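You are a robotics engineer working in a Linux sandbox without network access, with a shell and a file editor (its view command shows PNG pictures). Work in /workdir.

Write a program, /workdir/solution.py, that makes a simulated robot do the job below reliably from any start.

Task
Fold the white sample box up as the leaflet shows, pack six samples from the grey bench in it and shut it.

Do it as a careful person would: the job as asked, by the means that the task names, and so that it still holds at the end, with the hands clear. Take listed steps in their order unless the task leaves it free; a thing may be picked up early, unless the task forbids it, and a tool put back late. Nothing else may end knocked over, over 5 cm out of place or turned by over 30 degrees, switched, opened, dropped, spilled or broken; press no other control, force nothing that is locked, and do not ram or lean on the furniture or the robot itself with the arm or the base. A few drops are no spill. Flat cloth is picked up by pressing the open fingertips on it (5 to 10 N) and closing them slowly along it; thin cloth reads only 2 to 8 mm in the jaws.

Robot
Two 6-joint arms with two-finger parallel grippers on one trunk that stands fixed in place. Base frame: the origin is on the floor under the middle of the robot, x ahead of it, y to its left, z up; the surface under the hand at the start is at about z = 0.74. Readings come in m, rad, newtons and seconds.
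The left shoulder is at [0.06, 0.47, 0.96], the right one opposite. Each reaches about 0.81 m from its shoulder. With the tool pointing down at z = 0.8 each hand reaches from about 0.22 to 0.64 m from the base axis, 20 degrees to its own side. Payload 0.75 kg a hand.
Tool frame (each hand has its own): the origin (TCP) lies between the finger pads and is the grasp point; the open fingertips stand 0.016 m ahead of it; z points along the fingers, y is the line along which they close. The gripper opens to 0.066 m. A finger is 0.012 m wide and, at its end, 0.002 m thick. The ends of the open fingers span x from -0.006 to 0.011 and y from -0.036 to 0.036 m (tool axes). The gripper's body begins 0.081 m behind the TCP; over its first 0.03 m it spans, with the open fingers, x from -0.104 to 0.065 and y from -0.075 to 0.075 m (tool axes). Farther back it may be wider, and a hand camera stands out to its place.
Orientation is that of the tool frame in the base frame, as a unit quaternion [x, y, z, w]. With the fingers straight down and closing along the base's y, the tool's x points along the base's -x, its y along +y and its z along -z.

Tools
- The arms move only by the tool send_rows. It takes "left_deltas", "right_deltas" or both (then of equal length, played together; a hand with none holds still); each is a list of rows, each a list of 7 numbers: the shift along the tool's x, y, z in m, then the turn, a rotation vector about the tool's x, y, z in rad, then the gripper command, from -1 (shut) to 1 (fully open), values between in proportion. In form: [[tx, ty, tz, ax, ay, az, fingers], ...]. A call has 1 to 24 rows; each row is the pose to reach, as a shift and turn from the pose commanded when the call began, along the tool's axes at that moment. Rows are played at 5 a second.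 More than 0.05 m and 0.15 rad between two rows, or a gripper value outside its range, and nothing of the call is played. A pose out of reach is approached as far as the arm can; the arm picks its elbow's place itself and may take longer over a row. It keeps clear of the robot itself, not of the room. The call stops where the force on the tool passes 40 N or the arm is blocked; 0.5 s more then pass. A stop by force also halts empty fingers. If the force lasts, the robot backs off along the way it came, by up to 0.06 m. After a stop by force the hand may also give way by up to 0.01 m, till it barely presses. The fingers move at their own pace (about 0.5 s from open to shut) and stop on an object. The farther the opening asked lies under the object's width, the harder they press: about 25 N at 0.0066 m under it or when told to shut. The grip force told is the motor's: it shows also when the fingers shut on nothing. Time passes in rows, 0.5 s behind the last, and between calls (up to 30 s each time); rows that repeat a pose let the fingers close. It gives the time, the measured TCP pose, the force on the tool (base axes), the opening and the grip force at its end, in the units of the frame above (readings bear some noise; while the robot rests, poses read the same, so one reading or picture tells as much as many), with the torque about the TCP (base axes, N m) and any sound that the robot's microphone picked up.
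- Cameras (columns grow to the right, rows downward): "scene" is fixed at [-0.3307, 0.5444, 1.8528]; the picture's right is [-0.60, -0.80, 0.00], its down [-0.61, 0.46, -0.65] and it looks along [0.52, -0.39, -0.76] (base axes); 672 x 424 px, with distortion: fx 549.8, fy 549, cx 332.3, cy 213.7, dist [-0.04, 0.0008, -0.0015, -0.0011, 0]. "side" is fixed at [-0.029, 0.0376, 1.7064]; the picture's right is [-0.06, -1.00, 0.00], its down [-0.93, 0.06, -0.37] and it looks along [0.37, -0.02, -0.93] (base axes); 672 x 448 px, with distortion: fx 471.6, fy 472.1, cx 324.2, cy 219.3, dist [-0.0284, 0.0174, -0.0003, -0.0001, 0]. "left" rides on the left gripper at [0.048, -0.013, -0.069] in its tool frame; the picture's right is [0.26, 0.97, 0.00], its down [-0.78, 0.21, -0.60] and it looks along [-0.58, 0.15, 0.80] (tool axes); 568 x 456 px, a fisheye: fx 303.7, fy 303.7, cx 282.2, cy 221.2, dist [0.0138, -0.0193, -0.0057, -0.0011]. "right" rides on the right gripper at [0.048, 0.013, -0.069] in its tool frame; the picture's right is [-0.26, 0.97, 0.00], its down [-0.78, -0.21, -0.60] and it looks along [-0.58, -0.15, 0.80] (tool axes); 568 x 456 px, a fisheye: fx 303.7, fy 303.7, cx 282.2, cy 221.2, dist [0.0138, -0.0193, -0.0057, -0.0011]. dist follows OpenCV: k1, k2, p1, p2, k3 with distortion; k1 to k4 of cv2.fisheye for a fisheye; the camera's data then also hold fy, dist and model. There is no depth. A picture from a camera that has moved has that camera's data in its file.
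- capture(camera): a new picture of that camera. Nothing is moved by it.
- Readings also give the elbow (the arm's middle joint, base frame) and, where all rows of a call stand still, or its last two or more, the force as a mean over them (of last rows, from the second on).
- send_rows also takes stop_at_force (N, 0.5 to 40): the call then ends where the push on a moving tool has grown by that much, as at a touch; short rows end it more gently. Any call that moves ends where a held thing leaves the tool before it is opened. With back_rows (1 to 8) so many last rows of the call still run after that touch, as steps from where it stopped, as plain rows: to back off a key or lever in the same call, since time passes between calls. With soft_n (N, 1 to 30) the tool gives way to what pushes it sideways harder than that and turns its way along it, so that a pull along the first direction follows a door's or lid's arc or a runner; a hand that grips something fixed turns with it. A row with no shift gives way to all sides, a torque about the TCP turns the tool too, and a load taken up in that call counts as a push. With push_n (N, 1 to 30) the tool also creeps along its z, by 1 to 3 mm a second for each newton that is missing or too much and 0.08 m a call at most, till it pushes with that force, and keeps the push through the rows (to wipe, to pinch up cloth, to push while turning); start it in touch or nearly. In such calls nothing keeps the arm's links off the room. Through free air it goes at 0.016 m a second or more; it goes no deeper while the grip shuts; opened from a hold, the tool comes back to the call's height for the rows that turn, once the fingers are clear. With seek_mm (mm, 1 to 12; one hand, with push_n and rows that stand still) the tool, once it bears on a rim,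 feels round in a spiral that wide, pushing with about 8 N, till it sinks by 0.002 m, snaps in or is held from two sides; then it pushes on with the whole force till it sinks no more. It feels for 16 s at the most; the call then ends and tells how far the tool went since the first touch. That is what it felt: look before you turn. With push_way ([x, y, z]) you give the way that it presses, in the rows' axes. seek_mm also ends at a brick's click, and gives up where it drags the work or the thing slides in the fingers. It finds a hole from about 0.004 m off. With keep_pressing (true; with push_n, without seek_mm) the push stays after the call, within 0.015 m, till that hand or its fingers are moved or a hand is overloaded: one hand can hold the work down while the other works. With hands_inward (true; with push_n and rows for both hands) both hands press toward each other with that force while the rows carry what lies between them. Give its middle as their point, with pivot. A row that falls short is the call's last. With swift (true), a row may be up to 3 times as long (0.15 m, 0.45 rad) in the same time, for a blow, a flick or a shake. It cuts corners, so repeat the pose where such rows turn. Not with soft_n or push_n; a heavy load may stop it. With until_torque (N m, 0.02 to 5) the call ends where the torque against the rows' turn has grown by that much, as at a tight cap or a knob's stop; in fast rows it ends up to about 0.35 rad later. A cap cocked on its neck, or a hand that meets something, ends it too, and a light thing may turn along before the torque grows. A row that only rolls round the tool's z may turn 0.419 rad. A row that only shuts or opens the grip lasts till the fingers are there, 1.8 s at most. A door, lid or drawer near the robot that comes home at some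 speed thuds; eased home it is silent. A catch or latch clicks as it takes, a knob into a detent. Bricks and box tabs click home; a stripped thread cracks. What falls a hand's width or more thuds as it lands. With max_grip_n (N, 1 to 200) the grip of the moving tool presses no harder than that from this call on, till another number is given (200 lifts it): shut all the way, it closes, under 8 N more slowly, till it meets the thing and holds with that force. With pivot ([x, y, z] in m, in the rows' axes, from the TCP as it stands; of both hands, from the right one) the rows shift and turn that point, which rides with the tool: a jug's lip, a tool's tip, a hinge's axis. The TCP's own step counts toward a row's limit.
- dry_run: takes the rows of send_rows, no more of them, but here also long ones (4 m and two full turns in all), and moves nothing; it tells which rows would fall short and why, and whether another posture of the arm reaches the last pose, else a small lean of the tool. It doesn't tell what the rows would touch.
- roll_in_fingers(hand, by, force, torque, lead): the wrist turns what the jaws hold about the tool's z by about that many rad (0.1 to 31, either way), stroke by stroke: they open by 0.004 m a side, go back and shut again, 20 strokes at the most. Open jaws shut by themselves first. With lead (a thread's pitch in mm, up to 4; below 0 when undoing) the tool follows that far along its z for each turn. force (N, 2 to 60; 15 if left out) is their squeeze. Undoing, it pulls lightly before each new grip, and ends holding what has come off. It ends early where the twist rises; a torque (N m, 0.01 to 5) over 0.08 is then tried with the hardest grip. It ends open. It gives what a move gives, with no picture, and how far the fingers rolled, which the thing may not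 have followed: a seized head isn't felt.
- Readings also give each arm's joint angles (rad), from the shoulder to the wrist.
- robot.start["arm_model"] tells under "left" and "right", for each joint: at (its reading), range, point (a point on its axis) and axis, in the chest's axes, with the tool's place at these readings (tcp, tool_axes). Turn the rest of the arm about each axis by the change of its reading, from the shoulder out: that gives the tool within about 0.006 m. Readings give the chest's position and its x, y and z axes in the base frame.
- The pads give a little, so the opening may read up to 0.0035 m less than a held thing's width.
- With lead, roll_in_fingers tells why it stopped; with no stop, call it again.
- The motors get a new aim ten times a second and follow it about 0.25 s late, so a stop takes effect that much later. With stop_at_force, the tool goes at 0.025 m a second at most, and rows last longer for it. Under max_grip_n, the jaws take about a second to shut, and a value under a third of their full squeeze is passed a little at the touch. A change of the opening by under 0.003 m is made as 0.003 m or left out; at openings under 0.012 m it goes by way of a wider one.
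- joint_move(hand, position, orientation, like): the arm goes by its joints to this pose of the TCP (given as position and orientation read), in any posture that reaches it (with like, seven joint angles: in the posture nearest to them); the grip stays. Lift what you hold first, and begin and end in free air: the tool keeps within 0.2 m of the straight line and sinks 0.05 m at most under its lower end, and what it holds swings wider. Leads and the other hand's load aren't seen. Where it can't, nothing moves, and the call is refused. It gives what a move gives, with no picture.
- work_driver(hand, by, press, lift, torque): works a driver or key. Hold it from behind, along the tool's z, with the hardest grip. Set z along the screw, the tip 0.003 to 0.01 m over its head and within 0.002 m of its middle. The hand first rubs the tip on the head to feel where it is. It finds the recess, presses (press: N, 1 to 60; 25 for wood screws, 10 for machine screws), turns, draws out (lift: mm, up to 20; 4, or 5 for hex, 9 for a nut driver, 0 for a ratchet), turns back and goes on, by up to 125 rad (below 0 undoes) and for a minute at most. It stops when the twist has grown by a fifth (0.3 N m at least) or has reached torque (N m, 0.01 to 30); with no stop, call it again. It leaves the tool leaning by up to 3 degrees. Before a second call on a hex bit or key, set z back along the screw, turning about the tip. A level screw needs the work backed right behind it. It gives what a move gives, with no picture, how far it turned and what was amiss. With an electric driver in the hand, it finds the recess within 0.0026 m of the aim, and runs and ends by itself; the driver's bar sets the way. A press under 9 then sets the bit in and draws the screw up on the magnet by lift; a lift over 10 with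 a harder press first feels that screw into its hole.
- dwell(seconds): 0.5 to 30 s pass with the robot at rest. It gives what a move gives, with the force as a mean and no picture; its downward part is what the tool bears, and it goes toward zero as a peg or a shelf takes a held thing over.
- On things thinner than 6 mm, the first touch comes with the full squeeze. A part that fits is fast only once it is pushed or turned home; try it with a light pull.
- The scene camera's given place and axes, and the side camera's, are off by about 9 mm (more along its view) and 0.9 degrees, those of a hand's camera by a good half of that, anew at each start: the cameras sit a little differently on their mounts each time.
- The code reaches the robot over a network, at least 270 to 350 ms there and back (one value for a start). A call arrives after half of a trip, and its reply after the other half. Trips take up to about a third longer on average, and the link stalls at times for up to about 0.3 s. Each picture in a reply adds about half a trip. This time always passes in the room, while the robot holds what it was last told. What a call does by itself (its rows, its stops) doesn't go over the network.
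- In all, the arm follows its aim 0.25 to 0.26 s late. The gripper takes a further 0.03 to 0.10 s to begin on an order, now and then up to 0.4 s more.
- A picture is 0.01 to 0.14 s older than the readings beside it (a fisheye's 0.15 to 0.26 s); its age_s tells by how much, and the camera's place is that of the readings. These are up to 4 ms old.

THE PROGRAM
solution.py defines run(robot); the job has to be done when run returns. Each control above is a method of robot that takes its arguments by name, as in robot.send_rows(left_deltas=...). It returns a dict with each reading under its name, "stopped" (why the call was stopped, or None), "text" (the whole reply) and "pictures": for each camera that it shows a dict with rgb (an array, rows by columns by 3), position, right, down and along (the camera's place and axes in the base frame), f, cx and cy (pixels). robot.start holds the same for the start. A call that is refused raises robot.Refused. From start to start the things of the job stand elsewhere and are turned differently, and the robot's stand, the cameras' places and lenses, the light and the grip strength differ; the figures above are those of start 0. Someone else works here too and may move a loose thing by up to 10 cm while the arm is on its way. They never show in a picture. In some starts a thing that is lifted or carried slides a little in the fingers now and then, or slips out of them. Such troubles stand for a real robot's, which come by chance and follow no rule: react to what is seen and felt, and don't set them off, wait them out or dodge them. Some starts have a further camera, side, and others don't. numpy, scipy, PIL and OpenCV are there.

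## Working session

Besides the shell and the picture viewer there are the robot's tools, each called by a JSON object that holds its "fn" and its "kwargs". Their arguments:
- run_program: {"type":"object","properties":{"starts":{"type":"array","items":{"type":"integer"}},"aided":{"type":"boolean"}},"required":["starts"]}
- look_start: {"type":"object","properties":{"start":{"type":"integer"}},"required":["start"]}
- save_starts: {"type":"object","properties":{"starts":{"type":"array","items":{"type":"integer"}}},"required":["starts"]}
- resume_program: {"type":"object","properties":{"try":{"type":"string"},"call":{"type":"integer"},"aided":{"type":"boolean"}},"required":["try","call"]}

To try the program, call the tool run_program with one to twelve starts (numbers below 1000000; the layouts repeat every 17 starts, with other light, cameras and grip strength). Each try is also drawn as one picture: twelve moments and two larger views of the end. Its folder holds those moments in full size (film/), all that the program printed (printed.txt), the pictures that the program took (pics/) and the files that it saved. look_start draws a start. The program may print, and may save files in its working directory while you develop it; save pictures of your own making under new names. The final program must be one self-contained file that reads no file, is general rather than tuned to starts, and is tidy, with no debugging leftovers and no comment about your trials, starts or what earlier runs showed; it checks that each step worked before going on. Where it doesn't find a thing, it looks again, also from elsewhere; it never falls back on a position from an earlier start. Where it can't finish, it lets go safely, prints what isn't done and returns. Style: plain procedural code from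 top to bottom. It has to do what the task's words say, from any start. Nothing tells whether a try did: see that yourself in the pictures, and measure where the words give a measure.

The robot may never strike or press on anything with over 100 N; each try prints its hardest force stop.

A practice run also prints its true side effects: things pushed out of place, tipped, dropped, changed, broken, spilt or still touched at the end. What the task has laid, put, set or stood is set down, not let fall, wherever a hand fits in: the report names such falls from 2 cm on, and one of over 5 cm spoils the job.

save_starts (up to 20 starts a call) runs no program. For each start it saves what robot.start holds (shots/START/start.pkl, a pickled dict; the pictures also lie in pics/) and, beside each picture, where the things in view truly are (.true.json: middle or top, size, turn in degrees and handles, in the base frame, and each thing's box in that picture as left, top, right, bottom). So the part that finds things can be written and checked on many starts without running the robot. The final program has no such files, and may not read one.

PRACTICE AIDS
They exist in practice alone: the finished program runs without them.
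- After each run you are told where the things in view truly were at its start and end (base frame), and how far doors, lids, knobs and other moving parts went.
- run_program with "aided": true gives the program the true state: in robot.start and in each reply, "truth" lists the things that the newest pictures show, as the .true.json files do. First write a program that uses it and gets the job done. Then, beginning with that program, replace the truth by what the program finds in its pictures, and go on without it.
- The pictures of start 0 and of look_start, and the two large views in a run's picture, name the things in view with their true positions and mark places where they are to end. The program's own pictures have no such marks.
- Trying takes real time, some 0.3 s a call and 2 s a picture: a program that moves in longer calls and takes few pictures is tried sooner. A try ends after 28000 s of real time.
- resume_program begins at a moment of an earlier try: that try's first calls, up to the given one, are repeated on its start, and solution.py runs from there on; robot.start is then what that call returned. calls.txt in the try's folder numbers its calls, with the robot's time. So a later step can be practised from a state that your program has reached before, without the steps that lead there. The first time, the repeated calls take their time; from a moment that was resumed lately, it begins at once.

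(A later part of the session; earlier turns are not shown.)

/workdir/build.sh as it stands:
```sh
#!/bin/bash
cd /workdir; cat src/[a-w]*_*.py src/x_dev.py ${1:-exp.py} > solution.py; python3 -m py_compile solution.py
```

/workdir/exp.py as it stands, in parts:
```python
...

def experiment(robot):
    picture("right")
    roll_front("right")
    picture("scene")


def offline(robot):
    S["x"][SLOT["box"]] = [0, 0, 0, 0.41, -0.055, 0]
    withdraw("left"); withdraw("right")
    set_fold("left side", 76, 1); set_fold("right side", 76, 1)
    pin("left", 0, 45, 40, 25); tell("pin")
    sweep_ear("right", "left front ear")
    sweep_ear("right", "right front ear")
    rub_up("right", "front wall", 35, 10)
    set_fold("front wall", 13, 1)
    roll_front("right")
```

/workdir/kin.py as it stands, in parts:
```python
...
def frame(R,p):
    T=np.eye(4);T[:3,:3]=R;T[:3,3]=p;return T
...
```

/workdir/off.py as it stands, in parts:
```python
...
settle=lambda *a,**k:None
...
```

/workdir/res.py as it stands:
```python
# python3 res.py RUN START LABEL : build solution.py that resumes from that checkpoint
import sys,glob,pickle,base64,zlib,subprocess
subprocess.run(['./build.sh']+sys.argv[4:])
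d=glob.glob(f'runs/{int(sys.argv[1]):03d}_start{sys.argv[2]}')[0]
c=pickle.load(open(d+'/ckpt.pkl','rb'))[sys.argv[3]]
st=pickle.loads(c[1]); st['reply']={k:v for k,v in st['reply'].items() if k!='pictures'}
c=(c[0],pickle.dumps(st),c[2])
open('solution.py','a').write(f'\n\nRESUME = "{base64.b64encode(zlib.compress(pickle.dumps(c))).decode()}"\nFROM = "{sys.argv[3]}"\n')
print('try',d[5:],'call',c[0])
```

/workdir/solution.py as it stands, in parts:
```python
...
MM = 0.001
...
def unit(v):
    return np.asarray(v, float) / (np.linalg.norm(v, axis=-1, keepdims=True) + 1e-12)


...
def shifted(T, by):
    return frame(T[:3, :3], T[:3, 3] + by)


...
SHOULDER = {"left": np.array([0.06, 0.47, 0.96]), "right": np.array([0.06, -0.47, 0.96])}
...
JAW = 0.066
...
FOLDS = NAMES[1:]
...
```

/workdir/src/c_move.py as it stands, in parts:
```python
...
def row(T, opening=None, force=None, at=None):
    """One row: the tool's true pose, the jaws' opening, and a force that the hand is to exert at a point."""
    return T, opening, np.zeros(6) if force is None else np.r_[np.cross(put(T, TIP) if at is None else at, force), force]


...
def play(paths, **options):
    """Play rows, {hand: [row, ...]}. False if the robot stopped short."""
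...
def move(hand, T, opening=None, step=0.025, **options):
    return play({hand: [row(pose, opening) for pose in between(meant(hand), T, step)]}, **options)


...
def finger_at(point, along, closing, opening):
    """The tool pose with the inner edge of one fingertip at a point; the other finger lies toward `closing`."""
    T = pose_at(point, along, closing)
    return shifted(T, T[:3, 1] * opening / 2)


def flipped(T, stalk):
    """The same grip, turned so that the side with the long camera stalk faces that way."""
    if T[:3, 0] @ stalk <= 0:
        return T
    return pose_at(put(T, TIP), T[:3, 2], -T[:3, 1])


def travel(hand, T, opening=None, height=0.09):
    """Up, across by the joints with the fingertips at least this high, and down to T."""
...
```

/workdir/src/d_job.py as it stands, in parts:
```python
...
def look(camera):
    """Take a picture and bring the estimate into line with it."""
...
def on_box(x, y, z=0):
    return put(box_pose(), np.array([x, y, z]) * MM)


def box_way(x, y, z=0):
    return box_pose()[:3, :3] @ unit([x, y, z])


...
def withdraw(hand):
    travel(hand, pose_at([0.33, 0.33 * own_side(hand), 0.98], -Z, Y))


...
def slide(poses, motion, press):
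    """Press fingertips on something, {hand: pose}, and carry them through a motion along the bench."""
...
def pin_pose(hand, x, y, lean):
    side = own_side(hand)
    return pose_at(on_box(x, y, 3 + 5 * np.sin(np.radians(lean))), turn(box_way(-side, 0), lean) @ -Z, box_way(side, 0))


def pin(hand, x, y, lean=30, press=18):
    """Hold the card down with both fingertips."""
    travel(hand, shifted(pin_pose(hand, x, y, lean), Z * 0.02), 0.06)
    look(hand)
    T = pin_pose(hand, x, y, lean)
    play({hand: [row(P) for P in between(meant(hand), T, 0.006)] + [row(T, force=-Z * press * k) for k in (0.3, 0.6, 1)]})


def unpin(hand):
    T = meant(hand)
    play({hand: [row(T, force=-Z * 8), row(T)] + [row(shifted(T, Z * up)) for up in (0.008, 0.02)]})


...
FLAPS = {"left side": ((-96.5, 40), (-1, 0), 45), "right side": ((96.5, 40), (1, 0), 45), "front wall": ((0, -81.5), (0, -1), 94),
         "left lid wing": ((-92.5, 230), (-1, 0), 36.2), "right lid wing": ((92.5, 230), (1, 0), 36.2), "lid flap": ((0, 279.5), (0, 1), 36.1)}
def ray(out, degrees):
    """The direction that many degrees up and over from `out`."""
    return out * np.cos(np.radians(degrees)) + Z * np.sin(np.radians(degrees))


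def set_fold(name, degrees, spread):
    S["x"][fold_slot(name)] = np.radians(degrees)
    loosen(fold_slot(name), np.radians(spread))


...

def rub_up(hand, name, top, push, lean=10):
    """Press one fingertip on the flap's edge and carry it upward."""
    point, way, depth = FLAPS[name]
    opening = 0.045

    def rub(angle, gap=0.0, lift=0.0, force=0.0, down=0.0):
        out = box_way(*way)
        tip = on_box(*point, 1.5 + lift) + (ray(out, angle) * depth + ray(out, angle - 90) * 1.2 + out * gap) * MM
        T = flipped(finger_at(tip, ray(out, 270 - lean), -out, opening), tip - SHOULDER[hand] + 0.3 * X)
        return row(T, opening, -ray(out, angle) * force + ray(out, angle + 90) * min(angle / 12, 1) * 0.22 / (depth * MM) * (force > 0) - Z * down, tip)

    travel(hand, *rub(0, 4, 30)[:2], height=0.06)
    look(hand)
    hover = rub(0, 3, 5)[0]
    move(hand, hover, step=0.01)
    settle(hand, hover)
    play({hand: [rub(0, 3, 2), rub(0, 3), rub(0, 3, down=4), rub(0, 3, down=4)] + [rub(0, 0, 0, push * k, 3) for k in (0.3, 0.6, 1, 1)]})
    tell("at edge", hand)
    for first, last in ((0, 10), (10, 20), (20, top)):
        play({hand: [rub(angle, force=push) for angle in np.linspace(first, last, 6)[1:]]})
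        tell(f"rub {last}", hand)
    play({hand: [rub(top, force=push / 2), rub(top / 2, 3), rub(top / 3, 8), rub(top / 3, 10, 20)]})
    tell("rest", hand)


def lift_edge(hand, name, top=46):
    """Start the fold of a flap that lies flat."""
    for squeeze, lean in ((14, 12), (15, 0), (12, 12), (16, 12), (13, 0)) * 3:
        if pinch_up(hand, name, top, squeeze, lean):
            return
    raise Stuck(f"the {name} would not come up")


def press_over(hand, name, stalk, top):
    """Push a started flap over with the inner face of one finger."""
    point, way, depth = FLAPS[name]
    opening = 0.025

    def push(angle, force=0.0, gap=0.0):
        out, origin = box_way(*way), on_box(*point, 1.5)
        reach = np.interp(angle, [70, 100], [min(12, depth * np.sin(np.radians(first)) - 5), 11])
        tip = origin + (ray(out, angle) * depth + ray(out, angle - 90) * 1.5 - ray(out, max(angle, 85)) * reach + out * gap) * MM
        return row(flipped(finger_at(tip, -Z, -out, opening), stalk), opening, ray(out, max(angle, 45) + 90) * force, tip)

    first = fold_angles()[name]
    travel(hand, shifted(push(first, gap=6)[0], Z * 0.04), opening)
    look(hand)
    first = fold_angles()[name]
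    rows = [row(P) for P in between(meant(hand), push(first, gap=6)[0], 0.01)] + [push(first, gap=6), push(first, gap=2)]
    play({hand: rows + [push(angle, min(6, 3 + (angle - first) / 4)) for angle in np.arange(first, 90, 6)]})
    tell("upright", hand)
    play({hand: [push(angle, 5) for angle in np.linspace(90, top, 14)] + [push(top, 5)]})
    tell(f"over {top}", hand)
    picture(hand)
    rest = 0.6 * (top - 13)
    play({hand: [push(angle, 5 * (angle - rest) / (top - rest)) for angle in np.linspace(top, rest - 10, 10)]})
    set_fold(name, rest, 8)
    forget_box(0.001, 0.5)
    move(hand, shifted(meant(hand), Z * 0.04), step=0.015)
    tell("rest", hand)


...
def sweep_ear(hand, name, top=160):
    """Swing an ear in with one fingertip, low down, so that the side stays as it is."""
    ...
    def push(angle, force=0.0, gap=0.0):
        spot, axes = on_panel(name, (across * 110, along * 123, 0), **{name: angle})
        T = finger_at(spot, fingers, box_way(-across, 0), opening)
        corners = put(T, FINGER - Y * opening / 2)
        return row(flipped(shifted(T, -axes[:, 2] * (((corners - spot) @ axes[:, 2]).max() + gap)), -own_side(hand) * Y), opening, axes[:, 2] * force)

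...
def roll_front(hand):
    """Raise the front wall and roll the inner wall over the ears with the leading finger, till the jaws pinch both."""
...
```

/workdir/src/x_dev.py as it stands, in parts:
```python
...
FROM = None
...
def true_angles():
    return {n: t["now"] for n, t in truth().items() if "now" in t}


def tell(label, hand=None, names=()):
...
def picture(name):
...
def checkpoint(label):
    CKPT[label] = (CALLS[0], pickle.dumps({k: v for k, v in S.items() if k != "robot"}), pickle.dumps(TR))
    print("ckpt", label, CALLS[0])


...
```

```bash
cd /workdir
python3 - <<'E'
s=open('src/d_job.py').read()
s=s.replace('''    play({hand: [push(angle, 5) for angle in np.linspace(90, top, 14)] + [push(top, 5)]})
    tell(f"over {top}", hand)
    picture(hand)
''','''    play({hand: [push(angle, 5) for angle in np.linspace(90, 135, 10)]})
    for angle, force in ((145, 6), (152, 8), (158, 10), (163, 13), (top, 16)):
        play({hand: [push(angle, force)] * 2})
        tell(f"over {angle} {force}", hand)
    picture(hand)
''')
open('src/d_job.py','w').write(s)
s=open('exp.py').read()
a=s.index('def experiment'); b=s.index('def offline')
s=s[:a]+'''def experiment(robot):
    picture("scene"); picture("left")
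    pin("right", 0, -65, 38, 25)
    checkpoint("pinned")
    press_over("left", "right side", Y, 166)
    press_over("left", "left side", Y, 166)
    picture("scene")


'''+s[b:]
open('exp.py','w').write(s)
E
python3 res.py 24 7 started; grep -n "started" -A8 runs/024_start7/*.py | head -30
```

```text
try 024_start7 call 115
966:    """Push a started flap over with the inner face of one finger."""
967-    point, way, depth = FLAPS[name]
968-    opening = 0.025
969-
970-    def push(angle, force=0.0, gap=0.0):
971-        out, origin = box_way(*way), on_box(*point, 1.5)
972-        reach = np.interp(angle, [70, 100], [min(12, depth * np.sin(np.radians(first)) - 5), 11])
973-        tip = origin + (ray(out, angle) * depth + ray(out, angle - 90) * 1.5 - ray(out, max(angle, 85)) * reach + out * gap) * MM
974-        return row(flipped(finger_at(tip, -Z, -out, opening), stalk), opening, ray(out, max(angle, 45) + 90) * force, tip)
--
1129:    checkpoint("started")
1130-    withdraw("left")
1131-    pin("right", 0, -65, 38, 25)
1132-    cheat()
1133-    press_over("left", "left side", Y, 175)
1134-    press_over("left", "right side", Y, 160)
1135-    unpin("right")
1136-    tell("done")
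1137-    look("left")
```

{"fn": "resume_program", "kwargs": {"try": "024_start7", "call": 115, "aided": true}}

```text
start 7: the program ran to its end; ended at 356 s after 31 calls; force stops 0; side effects: sample box is still touched; picture: runs/037_start7/film.png
truly, at the start (base frame, m): white sample box middle [0.389, 0.145, 0.741], turned 8.0 degrees; sample middle [0.488, -0.149, 0.749], turned -88.0 degrees; white sample box inside top [0.389, 0.146, 0.743], turned 8.0 degrees; sample middle [0.519, -0.224, 0.749], turned -82.0 degrees; sample middle [0.422, -0.239, 0.749], turned -78.0 degrees; sample middle [0.321, -0.248, 0.749], turned -67.0 degrees; sample middle [0.405, -0.112, 0.749], turned -96.0 degrees; sample middle [0.318, -0.102, 0.749], turned -119.0 degrees; white sample box front wall middle [0.403, 0.041, 0.741], turned to -0.0 degrees (shut 90.0, open 0.0); white sample box left front ear middle [0.285, 0.023, 0.741], turned to -0.0 degrees (shut 90.0, open 0.0); white sample box wall top middle [0.406, 0.016, 0.741], turned to -0.0 degrees (shut 90.0, open 0.0); white sample box inner wall middle [0.41, -0.01, 0.741], turned to 0.0 degrees (shut 90.0, open 0.0); white sample box left side middle [0.271, 0.129, 0.741], turned to 0.0 degrees (shut 90.0, open 0.0); white sample box right front ear middle [0.521, 0.054, 0.741], turned to -0.0 degrees (shut 90.0, open 0.0); white sample box back wall middle [0.375, 0.248, 0.741], turned to -0.0 degrees (shut 90.0, open 0.0); white sample box right side middle [0.507, 0.16, 0.741], turned to 0.0 degrees (shut 90.0, open 0.0)
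truly, at the end (base frame, m): white sample box middle [0.386, 0.109, 0.741], turned 2.0 degrees; sample middle [0.591, -0.37, 0.749], turned -179.0 degrees; white sample box inside top [0.386, 0.111, 0.743], turned 2.0 degrees; sample middle [0.511, -0.37, 0.749], turned 179.0 degrees; sample middle [0.43, -0.371, 0.749], turned -177.0 degrees; sample middle [0.349, -0.372, 0.749], turned -178.0 degrees; sample middle [0.59, -0.294, 0.749], turned 179.0 degrees; sample middle [0.509, -0.294, 0.749], turned -179.0 degrees; white sample box front wall middle [0.39, 0.005, 0.742], turned to 0.1 degrees (shut 90.0, open 0.0); white sample box wall top middle [0.39, -0.021, 0.742], turned to -0.0 degrees (shut 90.0, open 0.0); white sample box left side middle [0.29, 0.106, 0.764], turned to 90.6 degrees (shut 90.0, open 0.0); white sample box inner wall middle [0.391, -0.047, 0.742], turned to -0.0 degrees (shut 90.0, open 0.0); white sample box left back ear middle [0.271, 0.203, 0.764], turned to -38.3 degrees (shut 90.0, open 0.0); white sample box left front ear middle [0.276, 0.005, 0.764], turned to -38.3 degrees (shut 90.0, open 0.0); white sample box right front ear middle [0.504, 0.012, 0.764], turned to -39.4 degrees (shut 90.0, open 0.0); white sample box right side middle [0.482, 0.112, 0.764], turned to 90.9 degrees (shut 90.0, open 0.0)
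truly, parts that move: white sample box front wall turns from 90 (shut) to 0 (open) degrees: -0 at the start, -0 to 0.3 on the way, 0.1 at the end; white sample box left front ear turns from 90 (shut) to 0 (open) degrees: -0 at the start, -76.7 to 0.1 on the way, -38.3 at the end; white sample box wall top turns from 90 (shut) to 0 (open) degrees: -0 at the start, -0 to -0 on the way, -0 at the end; white sample box inner wall turns from 90 (shut) to 0 (open) degrees: 0 at the start, 0 to 0 on the way, -0 at the end; white sample box left side turns from 90 (shut) to 0 (open) degrees: 0 at the start, 0 to 160.4 on the way, 90.6 at the end; white sample box right front ear turns from 90 (shut) to 0 (open) degrees: -0 at the start, -78.7 to -0 on the way, -39.4 at the end; white sample box back wall turns from 90 (shut) to 0 (open) degrees: -0 at the start, -0 to 0.1 on the way, 0 at the end; white sample box right side turns from 90 (shut) to 0 (open) degrees: 0 at the start, 0 to 161 on the way, 90.9 at the end
   look right err -0,-0,-0.2 rs20/46
ckpt pinned 120
319s upright: box 386,110,2 ls?=16 rs=92 |l 85,40,37 lag -2.0,0.4,2.1 w26.0 g2 F14,-6,-1
323s over 145 6: box 386,110,2 ls?=16 rs=138 rbe=-6 rfe=-6 |l 59,40,26 lag 1.8,0.4,3.9 w26.0 g2 F12,-6,6
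324s over 152 8: box 386,110,2 ls?=16 rs=143 rbe=-17 rfe=-17 |l 57,40,24 lag 2.1,0.3,4.9 w25.8 g1 F5,-1,14
326s over 158 10: box 386,110,2 ls?=16 rs=147 rbe=-29 rfe=-29 |l 55,41,22 lag 2.0,0.5,5.9 w25.8 g1 F8,-2,17
327s over 163 13: box 386,110,2 ls?=16 rs=153 rbe=-49 rfe=-49 |l 53,40,18 lag 1.3,0.4,5.4 w25.8 g1 F3,1,20
328s over 166 16: box 386,110,2 ls?=16 rs=161 rbe=-78 rfe=-78 |l 51,40,14 lag -0.2,0.5,2.8 w25.8 g1 F8,-4,22
333s rest: box 386,110,2 ls=16 rs=91 rbe=-39 rfe=-39 |l 92,42,73 lag 0.6,2.4,-1.5 w25.3 g0 F0,1,-5
   look left err 1,-0,-0.0 rbe-78/-39
341s upright: box 386,109,2 ls=92 rs?=91 rbe?=-39 rfe=-39 |l -82,38,40 lag 4.7,-1.8,2.6 w26.0 g2 F-10,6,4
345s over 145 6: box 386,109,2 ls=138 lfe=-5 lbe=-5 rs?=91 rbe?=-39 rfe=-39 |l -57,38,25 lag 0.5,-1.7,2.5 w26.0 g2 F-9,5,11
346s over 152 8: box 386,109,2 ls=143 lfe=-18 lbe=-18 rs?=91 rbe?=-39 rfe=-39 |l -54,38,22 lag 0.8,-1.7,3.7 w26.2 g3 F-10,7,15
348s over 158 10: box 386,109,2 ls=148 lfe=-31 lbe=-31 rs?=91 rbe?=-39 rfe=-39 |l -52,38,20 lag 0.9,-1.8,4.3 w26.0 g2 F-9,6,19
349s over 163 13: box 386,109,2 ls=158 lfe=-67 lbe=-67 rs?=91 rbe?=-39 rfe=-39 |l -50,38,15 lag 2.4,-1.8,2.1 w25.8 g1 F-6,1,15
350s over 166 16: box 386,109,2 ls=160 lfe=-76 lbe=-76 rs?=91 rbe?=-39 rfe=-39 |l -49,38,14 lag 2.5,-1.7,2.5 w25.8 g1 F-6,2,19
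355s rest: box 386,109,2 ls=91 lfe=-38 lbe=-38 rs=91 rbe?=-39 rfe=-39 |l -93,41,76 lag -2.3,0.9,-0.8 w25.3 g0 F-1,0,-5
ckpt end 146
```

```bash
cd /workdir
python3 - <<'E'
s=open('src/d_job.py').read()
a=s.index('def rub_up'); b=s.index('def lift_edge')
s=s[:a]+'''def rub_up(hand, name, top, push):
    """Press one fingertip on the edge of a flat flap and carry it upward, turning the hand with it."""
    point, way, depth = FLAPS[name]
    opening = 0.064

    def rub(angle, gap=0.0, lift=0.0, force=0.0, down=0.0):
        out = box_way(*way)
        tip = on_box(*point, 1.6 + lift) + (ray(out, angle) * depth + ray(out, angle - 90) * 1.5 + out * gap) * MM
        T = flipped(finger_at(tip, ray(out, 265 + angle), -out, opening), tip - SHOULDER[hand] + 0.3 * X)
        return row(T, opening, -ray(out, angle) * force + ray(out, angle + 90) * min(angle / 12, 1) * 150 / depth * (force > 0) - Z * down, tip)

    travel(hand, *rub(0, 4, 30)[:2], height=0.06)
    look(hand)
    hover = rub(0, 3, 5)[0]
    move(hand, hover, step=0.01)
    settle(hand, hover)
    rows = [rub(0, 3, 2), rub(0, 3), rub(0, 3, down=4), rub(0, 3, down=4)] + [rub(0, 0, 0, push * k, 3) for k in (0.3, 0.6, 1, 1, 1)]
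    play({hand: rows + [rub(0, 0, 0, push, down) for down in (11, 22, 22, 22)]})
    play({hand: [rub(0, 0, 0, push, down) for down in (11, 4, 0)] + [rub(angle, force=push) for angle in np.linspace(0, top, 15)[1:]]})
    tell(f"rub {top}", hand)
    play({hand: [rub(0.8 * top, force=push), rub(0.6 * top, force=push), rub(0.5 * top, 3), rub(0.4 * top, 8), rub(0.4 * top, 10, 20)]})
    set_fold(name, 0.6 * (top - 13), 8)
    tell("rest", hand)


'''+s[b:]
open('src/d_job.py','w').write(s)
s=open('exp.py').read()
a=s.index('def experiment'); b=s.index('def offline')
s=s[:a]+'''def experiment(robot):
    if FROM == "end":
        unpin("right")
        withdraw("right")
        for _ in range(2):
            picture("scene")
            travel("left", shifted(pin_pose("left", 0, 60, 20), Z * 0.03), JAW)
            d = np.r_[[0.41, -0.055] - on_box(0, 0)[:2], 0]
            if np.linalg.norm(d) < 0.015: break
            slide({"left": pin_pose("left", 0, 60, 20)}, frame(p=d + unit(d) * 0.012), 12)
            tell("slid", "left")
        picture("scene")
        pin("left", 0, 45, 40, 25)
        for n in FOLDS:
            if "ear" in n: set_fold(n, -39, 1)
        checkpoint("pinned")
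    if FROM in ("end", "pinned"):
        sweep_ear("right", "left front ear", 150)
        sweep_ear("right", "right front ear", 150)
        checkpoint("ears")
    if FROM != "rubbed":
        rub_up("right", "front wall", 38, 6.5)
        checkpoint("rubbed")
    picture("right")
    if true_angles()["front wall"] > 5:
        roll_front("right")
    picture("scene")


'''+s[b:]
open('exp.py','w').write(s)
E
sed -i 's/rub_up("right", "front wall", 35, 10)/rub_up("right", "front wall", 38, 6.5)/' exp.py; python3 off.py | sed -n 8,9p; python3 res.py 37 7 end
```

```text
  51 rub 38       slack 0.33r2 pitch 0.73r miss -0r bench 76r room 123r hands 41 box 41r
  53 rest         slack 0.42r2 pitch 1.02r miss -0r bench 85r room 131r hands 61 box 41r
try 037_start7 call 146
```

{"fn": "resume_program", "kwargs": {"try": "037_start7", "call": 146, "aided": true}}

```text
start 7: the program ran to its end; ended at 437 s after 34 calls; force stops 0; side effects: sample box is still touched; picture: runs/038_start7/film.png
truly, at the start (base frame, m): white sample box middle [0.389, 0.145, 0.741], turned 8.0 degrees; sample middle [0.488, -0.149, 0.749], turned -88.0 degrees; white sample box inside top [0.389, 0.146, 0.743], turned 8.0 degrees; sample middle [0.519, -0.224, 0.749], turned -82.0 degrees; sample middle [0.422, -0.239, 0.749], turned -78.0 degrees; sample middle [0.321, -0.248, 0.749], turned -67.0 degrees; sample middle [0.405, -0.112, 0.749], turned -96.0 degrees; sample middle [0.318, -0.102, 0.749], turned -119.0 degrees; white sample box front wall middle [0.403, 0.041, 0.741], turned to -0.0 degrees (shut 90.0, open 0.0); white sample box left front ear middle [0.285, 0.023, 0.741], turned to -0.0 degrees (shut 90.0, open 0.0); white sample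 box wall top middle [0.406, 0.016, 0.741], turned to -0.0 degrees (shut 90.0, open 0.0); white sample box inner wall middle [0.41, -0.01, 0.741], turned to 0.0 degrees (shut 90.0, open 0.0); white sample box left side middle [0.271, 0.129, 0.741], turned to 0.0 degrees (shut 90.0, open 0.0); white sample box right front ear middle [0.521, 0.054, 0.741], turned to -0.0 degrees (shut 90.0, open 0.0); white sample box back wall middle [0.375, 0.248, 0.741], turned to -0.0 degrees (shut 90.0, open 0.0); white sample box right side middle [0.507, 0.16, 0.741], turned to 0.0 degrees (shut 90.0, open 0.0)
truly, at the end (base frame, m): white sample box middle [0.419, -0.047, 0.741], turned 3.0 degrees; sample middle [0.591, -0.37, 0.749], turned -179.0 degrees; white sample box inside top [0.418, -0.045, 0.743], turned 3.0 degrees; sample middle [0.511, -0.37, 0.749], turned 179.0 degrees; sample middle [0.43, -0.371, 0.749], turned -177.0 degrees; sample middle [0.349, -0.372, 0.749], turned -178.0 degrees; sample middle [0.59, -0.294, 0.749], turned 179.0 degrees; sample middle [0.509, -0.294, 0.749], turned -179.0 degrees; white sample box inner wall middle [0.428, -0.202, 0.743], turned to -0.0 degrees (shut 90.0, open 0.0); white sample box back wall middle [0.412, 0.057, 0.742], turned to 0.0 degrees (shut 90.0, open 0.0); white sample box wall top middle [0.426, -0.177, 0.742], turned to -0.1 degrees (shut 90.0, open 0.0); white sample box front wall middle [0.425, -0.151, 0.742], turned to 0.9 degrees (shut 90.0, open 0.0); white sample box right front ear middle [0.496, -0.128, 0.768], turned to 75.4 degrees (shut 90.0, open 0.0); white sample box left front ear middle [0.353, -0.135, 0.767], turned to 78.1 degrees (shut 90.0, open 0.0); white sample box left side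 middle [0.32, -0.053, 0.764], turned to 84.1 degrees (shut 90.0, open 0.0); white sample box right side middle [0.518, -0.041, 0.764], turned to 81.8 degrees (shut 90.0, open 0.0)
truly, parts that move: white sample box front wall turns from 90 (shut) to 0 (open) degrees: -0 at the start, -0 to 0.9 on the way, 0.9 at the end; white sample box left front ear turns from 90 (shut) to 0 (open) degrees: -0 at the start, -76.7 to 149.8 on the way, 78.1 at the end; white sample box wall top turns from 90 (shut) to 0 (open) degrees: -0 at the start, -0.1 to -0 on the way, -0.1 at the end; white sample box inner wall turns from 90 (shut) to 0 (open) degrees: 0 at the start, 0 to 0 on the way, -0 at the end; white sample box left side turns from 90 (shut) to 0 (open) degrees: 0 at the start, 0 to 160.4 on the way, 84.1 at the end; white sample box right front ear turns from 90 (shut) to 0 (open) degrees: -0 at the start, -78.7 to 144.6 on the way, 75.4 at the end; white sample box back wall turns from 90 (shut) to 0 (open) degrees: -0 at the start, -0 to -0 on the way, 0 at the end; white sample box right side turns from 90 (shut) to 0 (open) degrees: 0 at the start, 0 to 161 on the way, 81.8 at the end
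378s slid: box 419,-48,3 ls=90 lfe?=-38 lbe=-38 rs=90 rbe=-39 rfe?=-39 |l 23,-113,27 lag 3.5,3.7,-2.5 w65.3 g0 F-0,0,-5
ckpt pinned 159
397s left front ear 60: box 419,-48,3 ls=91 lfe=61 lbe=-38 rs=90 rbe?=-39 rfe?=-39 |r -37,-106,15 lag -0.6,1.0,0.6 w49.9 g0 F-7,-5,3
400s left front ear 150: box 419,-48,3 ls=86 lfe=150 lbe=-38 rs=90 rbe?=-39 rfe?=-39 |r -39,-47,14 lag -3.1,1.0,-0.3 w49.9 g0 F-5,-6,3
403s rest: box 419,-48,3 ls=84 lfe=78 lbe=-38 rs=90 rbe?=-39 rfe?=-39 |r -30,-95,54 lag 0.2,0.9,-0.3 w49.9 g0 F0,-0,-6
   look right err 0,-0,0.2 lfe82/78
410s right front ear 60: box 419,-48,3 ls=84 lfe=78 lbe?=-38 rs=83 rbe?=-39 rfe=65 |r 35,-106,14 lag -1.6,1.4,-0.4 w49.9 g0 F10,4,-5
414s right front ear 150: box 419,-48,3 ls=84 lfe=78 lbe?=-38 rs=83 rbe?=-39 rfe=145 |r 38,-48,17 lag 2.2,-0.7,2.2 w49.9 g0 F-7,-5,2
416s rest: box 419,-48,3 ls=84 lfe=78 lbe?=-38 rs=82 rbe?=-39 rfe=76 |r 29,-96,54 lag -1.0,-0.2,-0.3 w49.9 g0 F-1,0,-5
ckpt ears 169
434s rub 38: box 419,-47,3 ls=84 fw=1 lfe=78 lbe?=-38 rs=82 rbe?=-39 rfe=75 |r -9,-113,37 lag -9.1,16.3,-3.9 w63.7 g0 F-9,-9,3
436s rest: box 419,-47,3 ls=84 fw=1 lfe=78 lbe?=-38 rs=82 rbe?=-39 rfe=75 |r 0,-151,39 lag 0.3,0.5,-0.6 w63.7 g0 F6,6,-4
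ckpt rubbed 178
ckpt end 180
```

```bash
cd /workdir; ls; wc -l src/*.py
```

```text
__pycache__
ba.py
build.sh
dev.py
errm.py
errm2.py
exp.py
exp_a.py
exp_trial.py
fing.py
flat.py
kin.py
lg.py
mont.py
mot0.py
off.py
ov.py
pics
res.py
runs
shots
solution.py
src
start0
t_cal.py
t_find.py
t_fric.py
t_kp.py
t_kp2.py
tmp
top.py
  212 src/a_geom.py
  224 src/b_see.py
   73 src/bb_find.py
  176 src/c_move.py
  415 src/d_job.py
  159 src/x_dev.py
 1259 total
```

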